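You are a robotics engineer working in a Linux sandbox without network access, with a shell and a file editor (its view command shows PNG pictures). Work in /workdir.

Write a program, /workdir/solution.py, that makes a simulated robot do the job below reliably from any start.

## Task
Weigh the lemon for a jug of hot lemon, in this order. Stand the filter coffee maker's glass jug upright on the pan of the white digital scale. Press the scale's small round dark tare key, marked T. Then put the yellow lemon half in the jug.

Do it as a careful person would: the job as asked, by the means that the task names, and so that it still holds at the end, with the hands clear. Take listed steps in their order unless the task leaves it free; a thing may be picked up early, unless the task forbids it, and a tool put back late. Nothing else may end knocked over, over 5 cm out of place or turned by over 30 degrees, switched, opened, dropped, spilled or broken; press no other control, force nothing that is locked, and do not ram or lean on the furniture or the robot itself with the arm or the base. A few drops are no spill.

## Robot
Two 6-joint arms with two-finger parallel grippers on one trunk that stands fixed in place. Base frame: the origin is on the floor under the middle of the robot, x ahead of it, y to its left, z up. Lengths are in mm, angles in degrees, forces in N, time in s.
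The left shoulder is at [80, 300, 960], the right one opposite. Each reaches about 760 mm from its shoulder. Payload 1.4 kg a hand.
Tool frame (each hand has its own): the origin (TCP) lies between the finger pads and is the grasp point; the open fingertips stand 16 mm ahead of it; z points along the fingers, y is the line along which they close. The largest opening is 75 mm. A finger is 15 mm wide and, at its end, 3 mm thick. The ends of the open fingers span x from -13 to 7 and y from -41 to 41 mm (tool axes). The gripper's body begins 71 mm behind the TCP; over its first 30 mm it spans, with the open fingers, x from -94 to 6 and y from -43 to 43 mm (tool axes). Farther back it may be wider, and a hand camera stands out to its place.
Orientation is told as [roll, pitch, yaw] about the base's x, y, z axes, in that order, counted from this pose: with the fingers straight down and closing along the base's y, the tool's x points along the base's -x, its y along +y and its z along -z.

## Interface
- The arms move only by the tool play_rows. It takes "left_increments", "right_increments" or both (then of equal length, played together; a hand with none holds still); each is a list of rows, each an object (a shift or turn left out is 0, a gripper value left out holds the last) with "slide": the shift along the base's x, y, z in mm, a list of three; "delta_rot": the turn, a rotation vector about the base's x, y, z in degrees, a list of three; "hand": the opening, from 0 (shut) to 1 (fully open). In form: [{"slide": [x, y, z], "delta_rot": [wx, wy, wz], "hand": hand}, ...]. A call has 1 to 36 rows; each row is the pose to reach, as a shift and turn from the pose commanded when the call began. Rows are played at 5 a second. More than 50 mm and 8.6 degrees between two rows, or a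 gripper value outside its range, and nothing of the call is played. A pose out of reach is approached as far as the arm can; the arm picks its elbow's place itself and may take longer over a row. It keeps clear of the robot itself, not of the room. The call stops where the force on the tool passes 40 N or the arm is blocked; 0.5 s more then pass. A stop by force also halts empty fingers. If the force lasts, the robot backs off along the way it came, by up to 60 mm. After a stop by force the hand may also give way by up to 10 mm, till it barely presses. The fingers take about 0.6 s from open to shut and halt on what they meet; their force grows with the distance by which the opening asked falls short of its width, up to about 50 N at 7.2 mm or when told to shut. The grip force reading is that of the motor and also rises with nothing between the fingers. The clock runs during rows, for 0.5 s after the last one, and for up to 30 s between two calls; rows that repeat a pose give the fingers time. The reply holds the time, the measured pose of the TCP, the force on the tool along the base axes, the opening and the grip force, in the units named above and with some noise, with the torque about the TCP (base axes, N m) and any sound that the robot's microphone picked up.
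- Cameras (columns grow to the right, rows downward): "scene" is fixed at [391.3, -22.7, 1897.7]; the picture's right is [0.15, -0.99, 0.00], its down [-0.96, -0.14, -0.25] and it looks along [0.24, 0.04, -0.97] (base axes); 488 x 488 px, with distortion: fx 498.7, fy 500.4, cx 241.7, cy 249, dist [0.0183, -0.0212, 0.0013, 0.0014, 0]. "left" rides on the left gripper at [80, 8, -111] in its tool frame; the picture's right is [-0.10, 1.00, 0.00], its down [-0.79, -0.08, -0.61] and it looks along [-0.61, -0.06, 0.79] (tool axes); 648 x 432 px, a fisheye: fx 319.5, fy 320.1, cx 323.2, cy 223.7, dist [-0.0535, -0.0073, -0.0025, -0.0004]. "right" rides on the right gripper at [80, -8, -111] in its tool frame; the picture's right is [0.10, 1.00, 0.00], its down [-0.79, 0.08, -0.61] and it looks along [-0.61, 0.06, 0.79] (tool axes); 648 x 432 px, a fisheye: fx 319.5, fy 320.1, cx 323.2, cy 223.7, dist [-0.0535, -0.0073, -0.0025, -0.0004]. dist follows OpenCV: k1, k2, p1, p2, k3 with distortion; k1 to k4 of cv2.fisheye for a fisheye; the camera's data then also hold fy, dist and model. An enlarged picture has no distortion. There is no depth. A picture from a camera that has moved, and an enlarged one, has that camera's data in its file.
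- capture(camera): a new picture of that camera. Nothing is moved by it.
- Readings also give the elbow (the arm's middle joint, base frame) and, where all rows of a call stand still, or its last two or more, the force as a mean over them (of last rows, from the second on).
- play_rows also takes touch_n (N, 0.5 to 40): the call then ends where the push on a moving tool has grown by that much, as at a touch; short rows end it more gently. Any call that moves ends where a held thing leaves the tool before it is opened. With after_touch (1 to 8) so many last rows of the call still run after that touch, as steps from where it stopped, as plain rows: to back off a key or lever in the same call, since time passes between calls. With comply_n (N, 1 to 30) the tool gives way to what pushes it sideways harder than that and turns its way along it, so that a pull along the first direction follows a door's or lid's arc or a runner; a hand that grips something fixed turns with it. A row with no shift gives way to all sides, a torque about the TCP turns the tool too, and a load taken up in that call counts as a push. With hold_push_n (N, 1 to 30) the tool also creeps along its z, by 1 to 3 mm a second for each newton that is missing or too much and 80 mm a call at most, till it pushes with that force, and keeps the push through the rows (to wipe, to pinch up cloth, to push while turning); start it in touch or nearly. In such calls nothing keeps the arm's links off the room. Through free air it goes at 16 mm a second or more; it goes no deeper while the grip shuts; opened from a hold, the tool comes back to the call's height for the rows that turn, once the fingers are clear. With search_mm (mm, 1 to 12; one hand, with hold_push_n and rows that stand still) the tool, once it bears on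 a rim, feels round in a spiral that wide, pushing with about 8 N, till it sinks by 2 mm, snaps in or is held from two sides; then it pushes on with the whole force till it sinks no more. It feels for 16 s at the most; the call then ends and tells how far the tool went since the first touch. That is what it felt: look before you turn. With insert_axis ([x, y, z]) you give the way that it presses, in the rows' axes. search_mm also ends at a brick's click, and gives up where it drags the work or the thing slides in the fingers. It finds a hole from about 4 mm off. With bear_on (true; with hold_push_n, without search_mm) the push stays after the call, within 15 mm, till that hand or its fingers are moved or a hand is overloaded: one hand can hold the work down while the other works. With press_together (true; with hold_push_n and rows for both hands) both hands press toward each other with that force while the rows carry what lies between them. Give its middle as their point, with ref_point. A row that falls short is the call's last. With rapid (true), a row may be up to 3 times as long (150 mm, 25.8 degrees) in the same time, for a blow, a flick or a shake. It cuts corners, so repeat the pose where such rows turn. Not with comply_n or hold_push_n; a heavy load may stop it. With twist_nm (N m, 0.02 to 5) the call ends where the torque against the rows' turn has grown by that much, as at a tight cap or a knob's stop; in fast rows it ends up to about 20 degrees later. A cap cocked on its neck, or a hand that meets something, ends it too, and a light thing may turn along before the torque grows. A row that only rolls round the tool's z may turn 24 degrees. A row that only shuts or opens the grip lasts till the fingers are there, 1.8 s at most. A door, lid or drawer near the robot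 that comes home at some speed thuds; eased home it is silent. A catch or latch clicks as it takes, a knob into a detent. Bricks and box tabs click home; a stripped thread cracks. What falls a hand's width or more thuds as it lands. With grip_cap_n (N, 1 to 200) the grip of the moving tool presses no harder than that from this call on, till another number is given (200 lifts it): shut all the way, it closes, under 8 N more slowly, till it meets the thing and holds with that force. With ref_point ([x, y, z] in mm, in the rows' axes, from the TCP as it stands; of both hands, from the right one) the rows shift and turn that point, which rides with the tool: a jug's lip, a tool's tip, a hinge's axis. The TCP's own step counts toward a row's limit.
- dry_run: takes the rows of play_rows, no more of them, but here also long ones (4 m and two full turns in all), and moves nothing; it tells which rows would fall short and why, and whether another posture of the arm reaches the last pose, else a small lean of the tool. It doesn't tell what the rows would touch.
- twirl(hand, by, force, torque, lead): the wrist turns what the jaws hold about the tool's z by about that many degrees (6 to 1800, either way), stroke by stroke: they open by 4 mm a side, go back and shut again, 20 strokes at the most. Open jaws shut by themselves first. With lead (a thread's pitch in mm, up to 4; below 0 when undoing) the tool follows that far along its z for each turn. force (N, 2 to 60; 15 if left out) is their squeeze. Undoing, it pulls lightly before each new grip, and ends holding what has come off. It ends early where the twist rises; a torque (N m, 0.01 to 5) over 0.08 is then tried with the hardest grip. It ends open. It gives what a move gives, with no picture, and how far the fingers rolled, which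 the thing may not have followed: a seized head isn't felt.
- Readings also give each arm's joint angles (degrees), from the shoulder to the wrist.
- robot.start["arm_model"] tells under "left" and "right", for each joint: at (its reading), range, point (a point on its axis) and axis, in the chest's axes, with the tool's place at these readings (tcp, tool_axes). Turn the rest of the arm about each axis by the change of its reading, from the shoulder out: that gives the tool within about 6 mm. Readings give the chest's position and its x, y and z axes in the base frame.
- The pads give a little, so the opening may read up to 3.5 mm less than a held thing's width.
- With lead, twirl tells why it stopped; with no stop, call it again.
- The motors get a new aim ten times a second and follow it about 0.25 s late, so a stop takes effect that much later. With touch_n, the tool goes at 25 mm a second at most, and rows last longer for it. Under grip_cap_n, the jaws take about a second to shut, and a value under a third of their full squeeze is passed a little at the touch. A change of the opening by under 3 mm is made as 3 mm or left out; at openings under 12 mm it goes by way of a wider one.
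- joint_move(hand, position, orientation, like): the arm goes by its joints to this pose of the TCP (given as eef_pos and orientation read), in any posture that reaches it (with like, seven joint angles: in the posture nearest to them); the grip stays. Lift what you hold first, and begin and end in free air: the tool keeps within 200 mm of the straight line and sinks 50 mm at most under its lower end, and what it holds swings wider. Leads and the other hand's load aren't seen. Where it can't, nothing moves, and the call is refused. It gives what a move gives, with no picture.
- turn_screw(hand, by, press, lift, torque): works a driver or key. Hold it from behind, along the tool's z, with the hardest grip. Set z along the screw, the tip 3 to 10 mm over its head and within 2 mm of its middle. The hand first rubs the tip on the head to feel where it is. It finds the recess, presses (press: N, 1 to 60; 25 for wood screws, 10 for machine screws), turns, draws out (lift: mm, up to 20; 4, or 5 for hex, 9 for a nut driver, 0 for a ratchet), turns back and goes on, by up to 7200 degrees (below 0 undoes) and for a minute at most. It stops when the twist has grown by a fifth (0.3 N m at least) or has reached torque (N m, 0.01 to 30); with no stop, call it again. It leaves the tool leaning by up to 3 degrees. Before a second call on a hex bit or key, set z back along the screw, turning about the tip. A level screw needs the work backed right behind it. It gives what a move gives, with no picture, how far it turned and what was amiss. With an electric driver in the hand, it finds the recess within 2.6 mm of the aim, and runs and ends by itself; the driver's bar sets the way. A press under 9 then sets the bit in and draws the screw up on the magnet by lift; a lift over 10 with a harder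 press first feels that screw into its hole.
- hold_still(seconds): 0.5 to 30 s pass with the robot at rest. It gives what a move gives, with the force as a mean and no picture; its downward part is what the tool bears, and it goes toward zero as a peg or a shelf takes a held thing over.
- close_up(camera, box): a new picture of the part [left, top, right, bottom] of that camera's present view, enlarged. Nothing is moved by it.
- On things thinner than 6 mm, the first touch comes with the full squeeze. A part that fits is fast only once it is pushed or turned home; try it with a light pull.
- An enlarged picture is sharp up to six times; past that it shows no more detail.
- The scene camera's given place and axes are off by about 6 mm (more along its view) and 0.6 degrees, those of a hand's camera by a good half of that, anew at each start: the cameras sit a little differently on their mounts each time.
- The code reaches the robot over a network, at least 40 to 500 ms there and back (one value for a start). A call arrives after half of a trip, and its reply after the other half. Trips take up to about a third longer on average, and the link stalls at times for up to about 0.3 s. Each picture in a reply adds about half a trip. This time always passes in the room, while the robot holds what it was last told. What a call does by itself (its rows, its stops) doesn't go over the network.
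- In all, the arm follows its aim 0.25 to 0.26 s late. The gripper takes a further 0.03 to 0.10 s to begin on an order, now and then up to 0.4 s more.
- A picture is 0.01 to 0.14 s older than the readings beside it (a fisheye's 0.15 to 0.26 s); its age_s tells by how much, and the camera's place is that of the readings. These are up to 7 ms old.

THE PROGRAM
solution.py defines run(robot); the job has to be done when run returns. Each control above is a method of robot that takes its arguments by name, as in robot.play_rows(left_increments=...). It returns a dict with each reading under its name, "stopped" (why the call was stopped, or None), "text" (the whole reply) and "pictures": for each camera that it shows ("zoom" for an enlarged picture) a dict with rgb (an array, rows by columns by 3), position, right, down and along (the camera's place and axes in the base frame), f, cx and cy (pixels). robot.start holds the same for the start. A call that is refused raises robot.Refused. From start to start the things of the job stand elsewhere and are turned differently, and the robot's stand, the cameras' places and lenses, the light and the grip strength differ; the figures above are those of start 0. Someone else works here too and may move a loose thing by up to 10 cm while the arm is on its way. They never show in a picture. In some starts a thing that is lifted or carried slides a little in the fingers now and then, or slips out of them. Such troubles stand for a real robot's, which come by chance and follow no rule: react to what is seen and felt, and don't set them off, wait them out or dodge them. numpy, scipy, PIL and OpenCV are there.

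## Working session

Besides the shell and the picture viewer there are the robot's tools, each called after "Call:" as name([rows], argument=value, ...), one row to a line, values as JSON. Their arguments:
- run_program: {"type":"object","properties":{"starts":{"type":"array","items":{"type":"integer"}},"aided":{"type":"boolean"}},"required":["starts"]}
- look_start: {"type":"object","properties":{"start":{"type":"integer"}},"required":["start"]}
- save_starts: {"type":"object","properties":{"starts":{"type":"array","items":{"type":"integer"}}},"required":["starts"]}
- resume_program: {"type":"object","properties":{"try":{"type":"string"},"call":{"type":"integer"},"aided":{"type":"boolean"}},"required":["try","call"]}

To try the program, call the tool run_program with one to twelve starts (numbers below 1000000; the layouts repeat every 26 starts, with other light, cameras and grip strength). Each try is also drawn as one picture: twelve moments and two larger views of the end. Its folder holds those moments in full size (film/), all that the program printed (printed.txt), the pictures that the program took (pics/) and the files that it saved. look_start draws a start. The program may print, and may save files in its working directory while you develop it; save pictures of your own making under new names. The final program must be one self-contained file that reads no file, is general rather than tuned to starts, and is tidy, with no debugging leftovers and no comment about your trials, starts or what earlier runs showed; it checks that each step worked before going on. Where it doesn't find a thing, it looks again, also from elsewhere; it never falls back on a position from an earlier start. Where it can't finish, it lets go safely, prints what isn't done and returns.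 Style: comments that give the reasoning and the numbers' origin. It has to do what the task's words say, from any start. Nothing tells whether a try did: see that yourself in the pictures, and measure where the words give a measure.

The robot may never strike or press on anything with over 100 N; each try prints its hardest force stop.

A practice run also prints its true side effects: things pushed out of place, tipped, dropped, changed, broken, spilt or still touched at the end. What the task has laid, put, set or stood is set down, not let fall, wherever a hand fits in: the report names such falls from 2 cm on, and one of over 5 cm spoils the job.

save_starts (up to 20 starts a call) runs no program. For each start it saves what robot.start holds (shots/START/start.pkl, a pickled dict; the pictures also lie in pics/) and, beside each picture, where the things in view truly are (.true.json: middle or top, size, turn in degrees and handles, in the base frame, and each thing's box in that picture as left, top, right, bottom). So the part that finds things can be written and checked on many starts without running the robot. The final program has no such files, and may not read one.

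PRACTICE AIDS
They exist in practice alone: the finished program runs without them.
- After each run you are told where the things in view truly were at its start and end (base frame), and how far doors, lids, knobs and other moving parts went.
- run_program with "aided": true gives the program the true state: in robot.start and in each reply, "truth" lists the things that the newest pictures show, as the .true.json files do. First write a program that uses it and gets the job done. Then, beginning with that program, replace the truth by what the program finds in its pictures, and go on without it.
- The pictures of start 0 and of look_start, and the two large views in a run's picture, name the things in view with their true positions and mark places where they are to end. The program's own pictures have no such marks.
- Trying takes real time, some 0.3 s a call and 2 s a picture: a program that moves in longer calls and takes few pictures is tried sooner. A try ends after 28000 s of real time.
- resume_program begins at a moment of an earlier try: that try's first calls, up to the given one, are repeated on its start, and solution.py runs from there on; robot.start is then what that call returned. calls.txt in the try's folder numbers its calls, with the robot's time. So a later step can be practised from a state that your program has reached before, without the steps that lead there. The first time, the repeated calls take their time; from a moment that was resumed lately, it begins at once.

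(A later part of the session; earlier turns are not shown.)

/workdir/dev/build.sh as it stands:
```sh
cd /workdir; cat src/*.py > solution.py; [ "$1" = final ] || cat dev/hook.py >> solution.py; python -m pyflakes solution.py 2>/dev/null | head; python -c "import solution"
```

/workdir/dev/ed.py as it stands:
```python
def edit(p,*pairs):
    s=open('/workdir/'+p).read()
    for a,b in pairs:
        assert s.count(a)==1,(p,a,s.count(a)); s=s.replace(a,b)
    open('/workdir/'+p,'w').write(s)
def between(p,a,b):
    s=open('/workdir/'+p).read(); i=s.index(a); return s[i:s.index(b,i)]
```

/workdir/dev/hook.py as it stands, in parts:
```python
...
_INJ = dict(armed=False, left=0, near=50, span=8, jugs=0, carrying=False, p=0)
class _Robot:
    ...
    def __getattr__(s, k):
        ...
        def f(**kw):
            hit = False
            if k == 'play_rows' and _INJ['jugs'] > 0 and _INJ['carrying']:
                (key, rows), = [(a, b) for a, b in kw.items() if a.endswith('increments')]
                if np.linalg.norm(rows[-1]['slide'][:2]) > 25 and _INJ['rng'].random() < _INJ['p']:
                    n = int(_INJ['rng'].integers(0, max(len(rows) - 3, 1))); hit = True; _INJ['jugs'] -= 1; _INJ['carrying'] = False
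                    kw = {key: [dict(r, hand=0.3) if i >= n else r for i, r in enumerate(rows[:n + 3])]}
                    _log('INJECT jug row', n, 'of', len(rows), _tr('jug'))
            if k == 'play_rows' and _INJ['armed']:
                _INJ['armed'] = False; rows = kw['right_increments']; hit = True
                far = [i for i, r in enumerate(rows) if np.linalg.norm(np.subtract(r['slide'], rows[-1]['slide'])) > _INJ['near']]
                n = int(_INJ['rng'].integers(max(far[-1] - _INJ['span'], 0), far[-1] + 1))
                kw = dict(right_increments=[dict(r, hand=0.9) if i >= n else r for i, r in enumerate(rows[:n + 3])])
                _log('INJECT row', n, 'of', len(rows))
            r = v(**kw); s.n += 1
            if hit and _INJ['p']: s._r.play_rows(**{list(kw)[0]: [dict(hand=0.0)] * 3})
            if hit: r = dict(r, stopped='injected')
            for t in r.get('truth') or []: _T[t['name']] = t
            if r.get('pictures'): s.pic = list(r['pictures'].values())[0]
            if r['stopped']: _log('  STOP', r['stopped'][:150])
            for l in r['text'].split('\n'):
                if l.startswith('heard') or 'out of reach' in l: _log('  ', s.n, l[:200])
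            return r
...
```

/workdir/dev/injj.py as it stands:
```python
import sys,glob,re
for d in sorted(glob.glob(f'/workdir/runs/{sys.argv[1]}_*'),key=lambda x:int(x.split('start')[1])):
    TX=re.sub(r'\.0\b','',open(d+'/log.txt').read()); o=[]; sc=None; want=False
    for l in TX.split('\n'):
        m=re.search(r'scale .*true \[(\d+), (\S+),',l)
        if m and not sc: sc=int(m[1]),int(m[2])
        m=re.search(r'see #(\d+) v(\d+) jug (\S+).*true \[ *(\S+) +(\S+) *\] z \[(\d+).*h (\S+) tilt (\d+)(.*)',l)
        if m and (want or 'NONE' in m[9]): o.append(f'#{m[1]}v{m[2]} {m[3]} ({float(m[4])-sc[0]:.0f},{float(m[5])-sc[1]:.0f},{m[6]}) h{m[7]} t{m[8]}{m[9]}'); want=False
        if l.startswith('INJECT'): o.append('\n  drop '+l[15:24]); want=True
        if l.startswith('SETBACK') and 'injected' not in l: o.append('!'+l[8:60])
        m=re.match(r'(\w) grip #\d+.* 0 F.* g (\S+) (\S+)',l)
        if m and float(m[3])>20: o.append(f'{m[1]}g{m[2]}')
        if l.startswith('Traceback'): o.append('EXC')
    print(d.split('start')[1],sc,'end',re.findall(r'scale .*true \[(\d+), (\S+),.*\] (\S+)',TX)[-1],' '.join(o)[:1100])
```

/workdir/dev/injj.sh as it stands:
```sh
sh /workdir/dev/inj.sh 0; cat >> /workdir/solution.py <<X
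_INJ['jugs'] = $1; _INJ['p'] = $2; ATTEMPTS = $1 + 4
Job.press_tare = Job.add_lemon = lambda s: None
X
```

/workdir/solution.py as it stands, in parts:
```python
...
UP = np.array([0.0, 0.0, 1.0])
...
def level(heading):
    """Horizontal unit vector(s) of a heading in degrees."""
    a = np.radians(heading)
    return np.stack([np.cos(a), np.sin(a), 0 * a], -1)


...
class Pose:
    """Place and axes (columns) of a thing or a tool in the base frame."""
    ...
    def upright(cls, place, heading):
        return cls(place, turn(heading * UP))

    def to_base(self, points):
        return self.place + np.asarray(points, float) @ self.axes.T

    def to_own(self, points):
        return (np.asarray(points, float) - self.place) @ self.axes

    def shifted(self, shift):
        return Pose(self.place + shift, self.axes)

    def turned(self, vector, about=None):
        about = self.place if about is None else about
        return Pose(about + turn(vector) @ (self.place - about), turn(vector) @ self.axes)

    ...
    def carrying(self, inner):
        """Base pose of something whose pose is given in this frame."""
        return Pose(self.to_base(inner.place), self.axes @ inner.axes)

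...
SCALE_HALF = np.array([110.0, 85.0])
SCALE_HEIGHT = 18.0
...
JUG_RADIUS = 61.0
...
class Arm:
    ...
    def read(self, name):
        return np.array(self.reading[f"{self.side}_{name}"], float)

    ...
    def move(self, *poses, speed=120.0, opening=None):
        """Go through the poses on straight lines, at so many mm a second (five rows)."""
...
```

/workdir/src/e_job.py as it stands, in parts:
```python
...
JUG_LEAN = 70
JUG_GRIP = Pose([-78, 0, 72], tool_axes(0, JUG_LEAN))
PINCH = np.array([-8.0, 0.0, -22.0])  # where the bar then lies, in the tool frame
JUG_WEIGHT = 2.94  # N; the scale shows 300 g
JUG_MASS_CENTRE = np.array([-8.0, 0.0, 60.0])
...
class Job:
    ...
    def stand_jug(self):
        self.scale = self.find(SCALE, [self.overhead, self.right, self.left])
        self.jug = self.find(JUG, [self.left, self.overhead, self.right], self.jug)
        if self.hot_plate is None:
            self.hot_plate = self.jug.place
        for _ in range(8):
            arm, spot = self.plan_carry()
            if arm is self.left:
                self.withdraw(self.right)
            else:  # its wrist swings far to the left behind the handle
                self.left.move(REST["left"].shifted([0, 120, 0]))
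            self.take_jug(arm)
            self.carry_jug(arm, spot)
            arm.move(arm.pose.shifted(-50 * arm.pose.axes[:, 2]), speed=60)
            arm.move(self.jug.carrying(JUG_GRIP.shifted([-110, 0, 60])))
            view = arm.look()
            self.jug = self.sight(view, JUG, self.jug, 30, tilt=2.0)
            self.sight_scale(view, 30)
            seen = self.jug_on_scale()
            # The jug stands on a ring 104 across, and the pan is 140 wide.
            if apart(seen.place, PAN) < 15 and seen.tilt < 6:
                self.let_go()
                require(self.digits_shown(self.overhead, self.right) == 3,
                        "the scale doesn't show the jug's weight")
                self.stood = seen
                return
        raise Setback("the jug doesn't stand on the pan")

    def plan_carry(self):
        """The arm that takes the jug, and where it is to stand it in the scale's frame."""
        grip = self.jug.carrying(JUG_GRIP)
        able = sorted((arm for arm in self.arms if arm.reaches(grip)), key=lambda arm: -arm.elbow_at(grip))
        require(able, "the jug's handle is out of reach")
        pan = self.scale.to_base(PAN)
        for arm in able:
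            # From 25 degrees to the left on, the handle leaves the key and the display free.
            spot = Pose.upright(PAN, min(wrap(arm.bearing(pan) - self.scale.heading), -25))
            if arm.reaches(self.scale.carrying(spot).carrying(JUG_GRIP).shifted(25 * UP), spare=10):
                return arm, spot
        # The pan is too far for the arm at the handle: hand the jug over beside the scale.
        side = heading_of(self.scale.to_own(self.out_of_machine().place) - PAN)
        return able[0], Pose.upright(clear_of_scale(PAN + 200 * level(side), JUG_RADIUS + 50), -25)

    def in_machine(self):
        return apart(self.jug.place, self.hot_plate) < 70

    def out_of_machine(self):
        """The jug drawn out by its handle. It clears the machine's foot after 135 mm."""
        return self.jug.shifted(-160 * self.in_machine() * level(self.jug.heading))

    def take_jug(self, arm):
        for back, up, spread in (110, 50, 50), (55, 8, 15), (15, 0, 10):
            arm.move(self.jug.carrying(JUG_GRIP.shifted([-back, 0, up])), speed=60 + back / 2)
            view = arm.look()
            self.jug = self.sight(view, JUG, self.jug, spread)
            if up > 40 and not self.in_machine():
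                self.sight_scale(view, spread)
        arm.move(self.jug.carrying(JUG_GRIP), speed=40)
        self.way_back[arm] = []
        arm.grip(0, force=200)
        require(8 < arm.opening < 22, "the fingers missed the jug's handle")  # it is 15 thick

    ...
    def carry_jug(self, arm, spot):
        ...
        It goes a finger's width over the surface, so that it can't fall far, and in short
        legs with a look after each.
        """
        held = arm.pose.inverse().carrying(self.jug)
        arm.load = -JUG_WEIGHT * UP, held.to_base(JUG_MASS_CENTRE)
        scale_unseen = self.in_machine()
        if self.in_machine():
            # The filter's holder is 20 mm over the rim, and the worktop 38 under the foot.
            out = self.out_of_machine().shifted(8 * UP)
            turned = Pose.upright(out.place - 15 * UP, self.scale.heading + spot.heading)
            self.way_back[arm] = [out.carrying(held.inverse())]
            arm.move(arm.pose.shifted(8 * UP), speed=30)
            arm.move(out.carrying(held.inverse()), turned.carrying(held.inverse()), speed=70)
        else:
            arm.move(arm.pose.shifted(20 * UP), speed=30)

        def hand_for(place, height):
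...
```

```bash
cd /workdir && python - <<'E'
exec(open('/workdir/dev/ed.py').read())
P='src/e_job.py'
edit(P,
("        grip = self.jug.carrying(JUG_GRIP)\n        able","        grip = self.on_handle()\n        able"),
(".shifted(25 * UP), spare=10):",".shifted(25 * UP), spare=25):"),
(between(P,"        # The pan is too far for the arm","    def in_machine"),
'''        # The pan is too far for the arm at the handle. So it stands the jug beside the scale,
        # as far forward as it comes out of the machine, with the handle between the arms.
        x, y, _ = self.scale.to_own(self.hot_plate)
        beside = [x - DRAW_OUT, np.copysign(SCALE_HALF[1] + JUG_RADIUS + 35, y), -SCALE_HEIGHT]
        return able[0], Pose.upright(beside, -20)

'''),
(between(P,"    def out_of_machine","    def take_jug"),
'''    def on_handle(self, back=0, up=0):
        """The hand on the jug's handle, or so far short of it and over it.

        If the jug leans back, the fingers are steeper, or the camera would meet the worktop.
        """
        grip, ahead = self.jug.carrying(JUG_GRIP), level(self.jug.heading)
        too_flat = max(180 - grip.tilt - JUG_LEAN - 3, 0)
        grip = grip.turned(1.5 * too_flat * np.cross(UP, ahead), about=grip.to_base(PINCH))
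        return grip.shifted(up * UP - back * ahead)

'''),
("arm.move(self.jug.carrying(JUG_GRIP.shifted([-back, 0, up])), speed=60 + back / 2)","arm.move(self.on_handle(back, up), speed=60 + back / 2)"),
("arm.move(self.jug.carrying(JUG_GRIP), speed=40)","arm.move(self.on_handle(), speed=40)"),
("arm.move(self.jug.carrying(JUG_GRIP.shifted([-110, 0, 60])))","arm.move(self.on_handle(110, 60))"),
("out = self.out_of_machine().shifted(8 * UP)","out = self.jug.shifted(8 * UP - DRAW_OUT * level(self.jug.heading))"),
("JUG_WEIGHT = 2.94","DRAW_OUT = 160.0  # drawn back by its handle, the jug clears the machine's foot after 135\nJUG_WEIGHT = 2.94"))
edit('dev/hook.py',("if np.linalg.norm(rows[-1]['slide'][:2]) > 25 and","if 25 < np.linalg.norm(rows[-1]['slide'][:2]) < _INJ['leg'] and"),("p=0)","p=0, leg=1000)"))
E
sh dev/injj.sh 3 0.6; echo "_INJ['leg'] = 60" >> solution.py
```

```text
(no output)
```

Call:
run_program(starts=[5,22,2,17], aided=true)

```text
start 5: the program ran to its end; ended at 159 s after 86 calls; force stops 0; side effects: none; picture: runs/028_start5/film.png
truly, at the start (base frame, mm): coffee jug middle [740.0, 201.0, 892.0], turned -168.0 degrees; kitchen scale pan top [678.0, -208.0, 808.0], turned -90.0 degrees; kitchen scale tare button middle [574.0, -263.0, 809.0], slid to -0.0 (shut 0.0, open 2.0); lemon half middle [669.0, -362.0, 803.0], turned -174.0 degrees; kitchen scale middle [660.0, -208.0, 799.0], turned -90.0 degrees; corner cupboard second drawer middle [643.0, -300.0, 678.0], slid to 0.0 (shut 0.0, open 266.0); coffee maker switch middle [714.0, 286.0, 814.0], turned to 0.0 degrees (shut 0.0, open 50.0); corner cupboard first drawer middle [643.0, 100.0, 678.0], slid to 0.0 (shut 0.0, open 266.0); coffee filter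 cone middle [764.0, 206.0, 1023.0], turned -148.0 degrees; filter coffee maker middle [789.0, 166.0, 944.0], turned -148.0 degrees
truly, at the end (base frame, mm): coffee jug middle [659.0, -75.0, 860.0], turned 136.0 degrees; kitchen scale pan top [678.0, -208.0, 808.0], turned -90.0 degrees; kitchen scale tare button middle [574.0, -263.0, 809.0], slid to -0.0 (shut 0.0, open 2.0); lemon half middle [669.0, -362.0, 803.0], turned -174.0 degrees; coffee maker switch middle [714.0, 286.0, 814.0], turned to 0.0 degrees (shut 0.0, open 50.0); coffee filter cone middle [764.0, 206.0, 1023.0], turned -148.0 degrees; kitchen scale middle [660.0, -208.0, 799.0], turned -90.0 degrees; filter coffee maker middle [789.0, 166.0, 944.0], turned -148.0 degrees; corner cupboard first drawer middle [643.0, 100.0, 678.0], slid to 0.0 (shut 0.0, open 266.0); corner cupboard second drawer middle [643.0, -300.0, 678.0], slid to 0.0 (shut 0.0, open 266.0); mug middle [783.0, 197.0, 1228.0], turned -170.0 degrees
truly, parts that move: kitchen scale tare button slides from 0 (shut) to 2 (open) mm: -0 at the start, -0 to -0 on the way, -0 at the end; corner cupboard second drawer slides from 0 (shut) to 266 (open) mm: 0 at the start, 0 to 0 on the way, 0 at the end; coffee maker switch turns from 0 (shut) to 50 (open) degrees: 0 at the start, 0 to 0 on the way, 0 at the end; corner cupboard first drawer slides from 0 (shut) to 266 (open) mm: 0 at the start, 0 to 0 on the way, 0 at the end
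Not done: standing the jug on the scale, pressing the tare key, putting the lemon in the jug

start 22: the program ran to its end; ended at 205 s after 121 calls; force stops 0; side effects: none; picture: runs/028_start22/film.png
truly, at the start (base frame, mm): coffee jug middle [790.0, 251.0, 892.0], turned -168.0 degrees; kitchen scale pan top [728.0, -173.0, 808.0], turned -90.0 degrees; kitchen scale tare button middle [624.0, -228.0, 809.0], slid to -0.0 (shut 0.0, open 2.0); lemon half middle [707.0, -328.0, 803.0], turned -87.0 degrees; kitchen scale middle [710.0, -173.0, 799.0], turned -90.0 degrees; corner cupboard second drawer middle [693.0, -250.0, 678.0], slid to 0.0 (shut 0.0, open 266.0); coffee maker switch middle [764.0, 336.0, 814.0], turned to 0.0 degrees (shut 0.0, open 50.0); corner cupboard first drawer middle [693.0, 150.0, 678.0], slid to 0.0 (shut 0.0, open 266.0); coffee filter cone middle [814.0, 256.0, 1023.0], turned -148.0 degrees
truly, at the end (base frame, mm): coffee jug middle [727.0, -170.0, 872.0], turned 157.0 degrees; kitchen scale pan top [728.0, -173.0, 808.0], turned -90.0 degrees; kitchen scale tare button middle [624.0, -228.0, 809.0], slid to -0.0 (shut 0.0, open 2.0); lemon half middle [707.0, -328.0, 803.0], turned -87.0 degrees; coffee filter cone middle [814.0, 256.0, 1023.0], turned -148.0 degrees; coffee maker switch middle [764.0, 336.0, 814.0], turned to 0.0 degrees (shut 0.0, open 50.0); kitchen scale middle [710.0, -173.0, 799.0], turned -90.0 degrees; corner cupboard first drawer middle [693.0, 150.0, 678.0], slid to 0.0 (shut 0.0, open 266.0); corner cupboard second drawer middle [693.0, -250.0, 678.0], slid to 0.0 (shut 0.0, open 266.0); filter coffee maker middle [839.0, 216.0, 944.0], turned -148.0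 degrees
truly, parts that move: kitchen scale tare button slides from 0 (shut) to 2 (open) mm: -0 at the start, -0 to -0 on the way, -0 at the end; corner cupboard second drawer slides from 0 (shut) to 266 (open) mm: 0 at the start, 0 to 0 on the way, 0 at the end; coffee maker switch turns from 0 (shut) to 50 (open) degrees: 0 at the start, 0 to 0 on the way, 0 at the end; corner cupboard first drawer slides from 0 (shut) to 266 (open) mm: 0 at the start, 0 to 0 on the way, 0 at the end
Done: the jug stands on the tared scale, with the lemon in it.

start 2: the program ran to its end; ended at 86 s after 50 calls; force stops 0; side effects: none; picture: runs/028_start2/film.png
truly, at the start (base frame, mm): coffee jug middle [740.0, 251.0, 892.0], turned -168.0 degrees; kitchen scale pan top [678.0, -147.0, 808.0], turned -90.0 degrees; kitchen scale tare button middle [574.0, -202.0, 809.0], slid to -0.0 (shut 0.0, open 2.0); lemon half middle [644.0, -383.0, 803.0], turned -22.0 degrees; kitchen scale middle [660.0, -147.0, 799.0], turned -90.0 degrees; corner cupboard second drawer middle [643.0, -250.0, 678.0], slid to 0.0 (shut 0.0, open 266.0); coffee maker switch middle [714.0, 336.0, 814.0], turned to 0.0 degrees (shut 0.0, open 50.0); corner cupboard first drawer middle [643.0, 150.0, 678.0], slid to 0.0 (shut 0.0, open 266.0); coffee filter cone middle [764.0, 256.0, 1023.0], turned -148.0 degrees; filter coffee maker middle [789.0, 216.0, 944.0], turned -148.0 degrees
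truly, at the end (base frame, mm): coffee jug middle [657.0, -132.0, 872.0], turned 142.0 degrees; kitchen scale pan top [678.0, -147.0, 808.0], turned -90.0 degrees; kitchen scale tare button middle [574.0, -202.0, 809.0], slid to -0.0 (shut 0.0, open 2.0); lemon half middle [644.0, -383.0, 803.0], turned -22.0 degrees; coffee filter cone middle [764.0, 256.0, 1023.0], turned -148.0 degrees; coffee maker switch middle [714.0, 336.0, 814.0], turned to 0.0 degrees (shut 0.0, open 50.0); kitchen scale middle [660.0, -147.0, 799.0], turned -90.0 degrees; corner cupboard first drawer middle [643.0, 150.0, 678.0], slid to 0.0 (shut 0.0, open 266.0); filter coffee maker middle [789.0, 216.0, 944.0], turned -148.0 degrees; corner cupboard second drawer middle [643.0, -250.0, 678.0], slid to 0.0 (shut 0.0, open 266.0); mug middle [783.0, 247.0, 1228.0], turned -170.0 degrees; mug middle [783.0, 132.0, 1228.0], turned -170.0 degrees
truly, parts that move: kitchen scale tare button slides from 0 (shut) to 2 (open) mm: -0 at the start, -0 to -0 on the way, -0 at the end; corner cupboard second drawer slides from 0 (shut) to 266 (open) mm: 0 at the start, 0 to 0 on the way, 0 at the end; coffee maker switch turns from 0 (shut) to 50 (open) degrees: 0 at the start, 0 to 0 on the way, 0 at the end; corner cupboard first drawer slides from 0 (shut) to 266 (open) mm: 0 at the start, 0 to 0 on the way, 0 at the end
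Done: the jug stands on the tared scale, with the lemon in it.

start 17: the program ran to its end; ended at 258 s after 120 calls; force stops 0; side effects: none; picture: runs/028_start17/film.png
truly, at the start (base frame, mm): coffee jug middle [740.0, 201.0, 892.0], turned -168.0 degrees; kitchen scale pan top [678.0, -235.0, 808.0], turned -90.0 degrees; kitchen scale tare button middle [574.0, -290.0, 809.0], slid to -0.0 (shut 0.0, open 2.0); lemon half middle [661.0, -430.0, 803.0], turned -59.0 degrees; kitchen scale middle [660.0, -235.0, 799.0], turned -90.0 degrees; corner cupboard second drawer middle [643.0, -300.0, 678.0], slid to 0.0 (shut 0.0, open 266.0); coffee maker switch middle [714.0, 286.0, 814.0], turned to 0.0 degrees (shut 0.0, open 50.0); corner cupboard first drawer middle [643.0, 100.0, 678.0], slid to 0.0 (shut 0.0, open 266.0); coffee filter cone middle [764.0, 206.0, 1023.0], turned -148.0 degrees; filter coffee maker middle [789.0, 166.0, 944.0], turned -148.0 degrees
truly, at the end (base frame, mm): coffee jug middle [583.0, -29.0, 854.0], turned 160.0 degrees; kitchen scale pan top [678.0, -235.0, 808.0], turned -90.0 degrees; kitchen scale tare button middle [574.0, -290.0, 809.0], slid to -0.0 (shut 0.0, open 2.0); lemon half middle [661.0, -430.0, 803.0], turned -59.0 degrees; coffee maker switch middle [714.0, 286.0, 814.0], turned to 0.0 degrees (shut 0.0, open 50.0); kitchen scale middle [660.0, -235.0, 799.0], turned -90.0 degrees; coffee filter cone middle [764.0, 206.0, 1023.0], turned -148.0 degrees; corner cupboard second drawer middle [643.0, -300.0, 678.0], slid to 0.0 (shut 0.0, open 266.0); filter coffee maker middle [789.0, 166.0, 944.0], turned -148.0 degrees; corner cupboard first drawer middle [643.0,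 100.0, 678.0], slid to 0.0 (shut 0.0, open 266.0); mug middle [783.0, 197.0, 1228.0], turned -170.0 degrees
truly, parts that move: kitchen scale tare button slides from 0 (shut) to 2 (open) mm: -0 at the start, -0 to -0 on the way, -0 at the end; corner cupboard second drawer slides from 0 (shut) to 266 (open) mm: 0 at the start, 0 to 0 on the way, 0 at the end; coffee maker switch turns from 0 (shut) to 50 (open) degrees: 0 at the start, 0 to 0 on the way, 0 at the end; corner cupboard first drawer slides from 0 (shut) to 266 (open) mm: 0 at the start, 0 to 0 on the way, 0 at the end
Not done: standing the jug on the scale, pressing the tare key, putting the lemon in the jug
```

```bash
cd /workdir && python dev/injj.py 028
```

```text
2 (660, -147) end ('660', '-147', '-90') lg12.4
5 (660, -208) end ('660', '-208', '-90') lg12.4 lg12.5 
  drop 1 of 6 tr #60v24 0.36 (17,116,755) h-44 t27  !the jug's handle is out of reach !the jug's handle is out of reach #68v29 0.18 (17,116,755) h-44 t27 NONE !the jug isn't seen where it should be !the jug's handle is out of reach #79v34 0.18 (17,116,755) h-44 t27 NONE !the jug isn't seen where it should be !the jug's handle is out of reach
17 (660, -235) end ('660', '-235', '-90') lg12.4 !the scale isn't seen where it should be !the scale isn't seen where it should be !the scale isn't seen where it should be !the scale isn't seen where it should be !the scale isn't seen where it should be !the scale isn't seen where it should be !the scale isn't seen where it should be
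22 (710, -173) end ('710', '-173', '-90') lg12.6 !the scale isn't seen where it should be rg12.2 
  drop 3 of 8 tr #78v29 0.31 (-13,122,772) h-26 t16 NONE #78v30 0.34 (-13,122,772) h-26 t16 NONE rg12.2
```

```bash
cd /workdir && ls && ls dev runs | head -120 && wc -l src/*.py && cat dev/build.sh && cat dev/show.sh
```

```text
dev
log.txt
pics
runs
shots
solution.py
src
start0
dev:
D.pkl
SV.pkl
a.png
b.png
build.sh
cam.py
dbg.py
ed.py
head.py
ho.py
hook.py
inj.py
inj.sh
injj.py
injj.sh
j.py
kin.py
l.py
lay.py
m0.png
m1.py
m12.png
m2.py
m24.png
m3.py
m4.py
m5.py
m6.py
mont.py
o.py
ov.py
p.py
rel.py
show.sh
src_ctx4
src_ctx6a
st.py
sum.py
t0.py
t1.py
t10.py
t11.py
t12.py
t2.py
t3.py
t4.py
t5.py
t6.py
t7.py
t8.py
t9.py
v1.py
v2.py
v3.py
x1.py
x2.py
x3.py
x4.py
x5.py
x6.py

runs:
002_start1
004_start0
005_start0
006_start0
007_start0
007_start1
007_start2
008_start0
009_start0
010_start12
010_start13
010_start16
010_start18
010_start19
010_start20
010_start22
010_start25
010_start27
010_start3
010_start6
010_start8
011_start0
012_start0
013_start0
013_start1
013_start2
013_start3
014_start0
014_start3
015_start0
016_start0
017_start0
017_start1
017_start2
017_start3
017_start6
018_start0
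020_start18
021_start0
021_start1
021_start12
021_start19
021_start2
021_start20
021_start24
021_start25
021_start27
021_start3
021_start6
021_start8
022_start18
022_start19
022_start3
023_start3
024_start10
024_start11
024_start14
  104 src/a_base.py
  172 src/b_things.py
  198 src/c_view.py
  227 src/d_arm.py
  496 src/e_job.py
 1197 total
cd /workdir; cat src/*.py > solution.py; [ "$1" = final ] || cat dev/hook.py >> solution.py; python -m pyflakes solution.py 2>/dev/null | head; python -c "import solution"
# show.sh rundir pattern
grep -E "${2:-.}" /workdir/runs/$1/log.txt | grep -v '^  File\|^    \|^Trace' | sed -E 's/\[ +/[/g; s/ +/ /g; s/\.0\b//g' | cut -c1-170
```

```bash
cd /workdir && cat src/a_base.py src/b_things.py
```

```text
from collections import namedtuple

import cv2
import numpy as np
from scipy.optimize import lsq_linear
from scipy.spatial.transform import Rotation

UP = np.array([0.0, 0.0, 1.0])
FINGERS_DOWN = np.diag([-1.0, 1.0, -1.0])  # tool axes at orientation [0, 0, 0]


class Setback(Exception):
    """An attempt went wrong; the message says how."""


def require(condition, complaint):
    if not condition:
        raise Setback(complaint)


# ---------------------------------------------------------------- geometry

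def turn(vector):
    """Rotation matrix of a rotation vector in degrees."""
    return cv2.Rodrigues(np.radians(np.asarray(vector, float)))[0]


def turn_vector(matrix):
    return Rotation.from_matrix(matrix).as_rotvec(degrees=True)


def unit(v):
    return v / (np.linalg.norm(v, axis=-1, keepdims=True) + 1e-12)


def level(heading):
    """Horizontal unit vector(s) of a heading in degrees."""
    a = np.radians(heading)
    return np.stack([np.cos(a), np.sin(a), 0 * a], -1)


def heading_of(v):
    return float(np.degrees(np.arctan2(v[1], v[0])))


def wrap(angle):
    return (angle + 180) % 360 - 180


def apart(a, b):
    """Horizontal distance of two points."""
    return float(np.hypot(a[0] - b[0], a[1] - b[1]))


def tool_axes(heading, lean):
    """Fingers leaning from straight down toward a heading, jaws level."""
    return turn(heading * UP) @ turn([0, -lean, 0]) @ FINGERS_DOWN


class Pose:
    """Place and axes (columns) of a thing or a tool in the base frame."""

    def __init__(self, place, axes):
        self.place, self.axes = np.array(place, float), np.array(axes, float)

    @classmethod
    def upright(cls, place, heading):
        return cls(place, turn(heading * UP))

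    def to_base(self, points):
        return self.place + np.asarray(points, float) @ self.axes.T

    def to_own(self, points):
        return (np.asarray(points, float) - self.place) @ self.axes

    def shifted(self, shift):
        return Pose(self.place + shift, self.axes)

    def turned(self, vector, about=None):
        about = self.place if about is None else about
        return Pose(about + turn(vector) @ (self.place - about), turn(vector) @ self.axes)

    def way_to(self, goal, stride, angle):
        """Poses on the straight way to the goal, at most so many mm and degrees apart."""
        shift, swing = goal.place - self.place, turn_vector(goal.axes @ self.axes.T)
        count = int(max(np.linalg.norm(shift) / stride, np.linalg.norm(swing) / angle)) + 1
        return [self.shifted(part * shift).turned(part * swing)
                for part in np.arange(1, count + 1) / count]

    def carrying(self, inner):
        """Base pose of something whose pose is given in this frame."""
        return Pose(self.to_base(inner.place), self.axes @ inner.axes)

    def inverse(self):
        return Pose(-self.place @ self.axes, self.axes.T)

    @property
    def heading(self):
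        return heading_of(self.axes[:, 0])

    @property
    def tilt(self):
        return float(np.degrees(np.arccos(np.clip(self.axes[2, 2], -1, 1))))



# ---------------------------------------------------------------- the things
# Sizes are in mm, measured on pictures of the things. An outline function
# gives, for an eye in the thing's own frame, the edges seen from there.

COUNTER = 790.0  # height of the worktop; only where searches are centred

# Scale: origin in the middle of its top, x from the display toward the back.
SCALE_HALF = np.array([110.0, 85.0])
SCALE_HEIGHT = 18.0
PAN = np.array([18.0, 0.0, 0.0])  # middle of the 140 x 146 weighing area
KEY = np.array([-86.0, -55.0, 3.0])  # middle of the tare key's top
KEY_RADIUS = 9.2
DISPLAY = np.array([-85.4, 0.0, 0.0])
DISPLAY_HALF = np.array([12.0, 30.0])

# Jug: origin in the middle of its foot, x from the handle toward the spout.
JUG_HEIGHT = 129.0
JUG_RADIUS = 61.0
COLLAR_RADIUS, COLLAR_FOOT = 52.2, 102.0
MOUTH_RADIUS = 47.0
GLASS = np.array([[57.7, 8], [61, 57], [50.5, 99]])  # radius, height
HANDLE = np.array([[55, 118], [87, 115.5], [99, 109], [102.6, 96], [100.4, 60],
                   [97.5, 41], [89.6, 35], [72, 32]])  # its middle line, likewise
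HANDLE_RADIUS = 8.0

# Lemon half: origin in the middle of its cut face, z through the dome.
LEMON_RADIUS = 25.9
LEMON_WEIGHT = 0.39  # N; the scale shows 40 g

# Hand, in the tool frame.
FULL_OPENING = 75.0
TIP = np.array([5.5, 0.0, 15.0])  # the fingertips' corner that is lowest when they lean
# An open finger as its camera sees it: up the inner edge, over the tip, down the outer.
FINGER = np.array([[-41.4, 37.5, -35], [-7.8, 37.5, 15], [5.4, 37.5, 15.8], [6, 39.8, 15.8],
                   [8, 44, -15], [9, 51.4, -35], [10, 56.5, -50]])


def along(corners, spacing):
    """Evenly spaced points on a polyline."""
    corners = np.asarray(corners, float)
    run = np.r_[0, np.cumsum(np.linalg.norm(np.diff(corners, axis=0), axis=1))]
    at = np.linspace(0, run[-1], int(run[-1] / spacing) + 2)
    return np.stack([np.interp(at, run, column) for column in corners.T], -1)


def ring(count):
    return level(np.arange(count) * 360 / count)


# Corners of what a thing hides, and the parts of the open hand that come near the worktop.
JUG_HULL = np.r_[JUG_RADIUS * ring(10), JUG_RADIUS * ring(10) + JUG_HEIGHT * UP]
LEMON_HULL = LEMON_RADIUS * np.r_[1.1 * ring(8), 0.7 * ring(8) + UP]
HAND_SIDE = np.r_[FINGER, [[14, 66, -64], [-94, 43, -71], [-94, 43, -101],  # the body
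                           [105, 30, -105], [105, 30, -135]]]  # the camera
HAND_HULL = np.r_[HAND_SIDE, HAND_SIDE * [1, -1, 1]]


def edge(points, eye, bright=None):
    """Rows of point, tangent and whether the brighter side is known.

    `bright` points to that side; the tangent is turned so that it tells it.
    """
    tangent = unit(np.gradient(points, axis=0))
    if bright is not None:
        tangent *= np.sign(np.sum(np.cross(tangent, points - eye) * bright, -1))[:, None]
    return np.c_[points, tangent, np.full(len(points), bright is not None)]


def scale_outline(eye):
    corner = 25.0  # radius of the plate's corners; the plate is 5 thick
    arcs = level(np.add.outer(np.arange(4) * 90, np.linspace(0, 90, 6)))
    middles = np.sign(arcs[:, 2]) * np.r_[SCALE_HALF - corner, 0]
    rim = (middles[:, None] + corner * arcs).reshape(-1, 3)
    rim = along(np.r_[rim, rim[:1]], 8)[:-1]
    outward = np.cross(np.gradient(rim, axis=0), UP)
    rim[:, 2] = np.where(np.sum((eye - rim) * outward, 1) > 0, -5, -0.5)
    spokes = ring(16)
    key = KEY + KEY_RADIUS * spokes
    key[np.sum((eye - key) * spokes, 1) > 0, 2] = 0
    box = np.array([[1, 1, 0], [-1, 1, 0], [-1, -1, 0], [1, -1, 0]]) * np.r_[DISPLAY_HALF, 0]
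    sides = [edge(DISPLAY + along([a, b], 8)[1:-1], eye, a + b)
             for a, b in zip(box, np.roll(box, 1, 0))]
    return np.vstack([edge(rim, eye, -outward), edge(key, eye, spokes), *sides])


def body_outline(eye):
    """The jug without its handle: the cream collar, and the dark glass below it."""
    spokes = ring(48)
    facing = spokes @ eye > COLLAR_RADIUS
    top = edge(COLLAR_RADIUS * spokes + JUG_HEIGHT * UP, eye)
    parts = [edge(COLLAR_RADIUS * spokes + COLLAR_FOOT * UP, eye, UP)[facing],
             top if eye[2] > JUG_HEIGHT + 15 else top[facing],
             edge(52 * spokes + 2 * UP, eye, -UP)[facing][::2]]
    collar = along([[COLLAR_RADIUS, COLLAR_FOOT + 3], [COLLAR_RADIUS, JUG_HEIGHT - 3]], 6)
    for profile in collar, along(GLASS, 7):
        radius, height = profile.T
        flare = np.gradient(radius, height)
        # Where the line of sight grazes a turned surface.
        cosine = (radius + flare * (eye[2] - height)) / np.hypot(*eye[:2])
        for side in -1, 1:
            out = level(heading_of(eye) + side * np.degrees(np.arccos(cosine.clip(-1, 1))))
            parts.append(edge(radius[:, None] * out + height[:, None] * UP, eye))
    return np.vstack(parts)


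def jug_outline(eye):
    # The handle is a chain of balls; its outline is what no other ball covers.
    balls = np.insert(along(HANDLE * [-1, 1], 5), 1, 0, axis=1)
    sight = unit(balls - eye)
    course = unit(np.cross(sight, np.cross(np.gradient(balls, axis=0), sight)))
    out = ring(12) @ np.stack([course, np.cross(course, sight), sight], 1)
    border = balls[:, None] + HANDLE_RADIUS * out
    bare = np.linalg.norm(np.cross(unit(border - eye)[:, :, None], balls - eye), axis=3).min(2)
    bare = bare > HANDLE_RADIUS - 0.3
    handle = np.c_[border[bare], np.cross(out, sight[:, None])[bare], np.ones(bare.sum())]
    body = body_outline(eye)
    beside = np.linalg.norm(np.cross(unit(body[:, None, :3] - eye), balls - eye), axis=2).min(1)
    return np.vstack([body[beside > HANDLE_RADIUS + 1], handle])


def lemon_outline(eye):
    spokes, distance = ring(48), np.linalg.norm(eye)
    sight = eye / distance
    first = unit(np.cross(sight, [0.01, 0, 1]))
    spread = spokes @ np.array([first, np.cross(sight, first), sight])
    sine = LEMON_RADIUS / distance
    dome = LEMON_RADIUS * (np.sqrt(1 - sine ** 2) * spread + sine * sight)
    # The cut's rim is part of the outline where just one face next to it is seen.
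    shows = (spokes @ eye > LEMON_RADIUS) == (eye[2] > 0)
    return np.vstack([edge(dome, eye, -spread)[dome[:, 2] > 0],
                      edge(LEMON_RADIUS * spokes, eye, -spokes)[shows]])


def fingers_outline(eye):
    return np.vstack([edge(along(FINGER * flip, 3), eye) for flip in ([1, 1, 1], [1, -1, 1])])


def brightness(rgb):
    """Mostly blue, which parts cream and white from wood, tiles and tinted glass.

    It is logarithmic, so that an edge counts the same in light and in shade.
    """
    return np.log(rgb @ np.float32([0.1, 0.2, 0.7]) + 15)


def yellowness(rgb):
    """1 to 3 on the lemon, and next to nothing on what is grey, cream or orange."""
    red, green, blue = np.moveaxis(rgb, 2, 0)
    return (green - blue - 0.5 * np.abs(red - green)) / 40


def about_up(angles):
    return np.outer(angles, UP)


# size: radius of its outline. enough: share of the outline that has to lie on edges.
# tilt: degrees by which it may be off level. doubts: turns tried around a guess.
# For a search of the whole worktop: the height of its origin there, a rough outline
# that is tried in each attitude, and the turns from those.
Thing = namedtuple("Thing", "name outline channel size enough tilt doubts height rough attitudes turns",
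                   defaults=[None] * 4)
SCALE = Thing("scale", scale_outline, brightness, 140, 0.45, 1, about_up([-3, 0, 3]), SCALE_HEIGHT,
              scale_outline, about_up(range(0, 180, 10)), about_up([-4, 0, 4, 176, 180, 184]))
JUG = Thing("jug", jug_outline, brightness, 70, 0.35, 1, about_up([-6, 0, 6]), 25,
            body_outline, about_up([0]), about_up(range(-120, 120, 4)))
FLAT_OR_DOME = [0 * UP, [180, 0, 0]]
LEMON = Thing("lemon", lemon_outline, yellowness, LEMON_RADIUS, 0.4, 30, [*FLAT_OR_DOME, *90 * ring(4)],
              10, lemon_outline, FLAT_OR_DOME, about_up([0]))
SAME_LEMON = LEMON._replace(doubts=about_up([0]))  # once it is known which way up it lies
FINGERS = Thing("fingers", fingers_outline, brightness, 60, 0.35, 0.01, about_up([0]))
```

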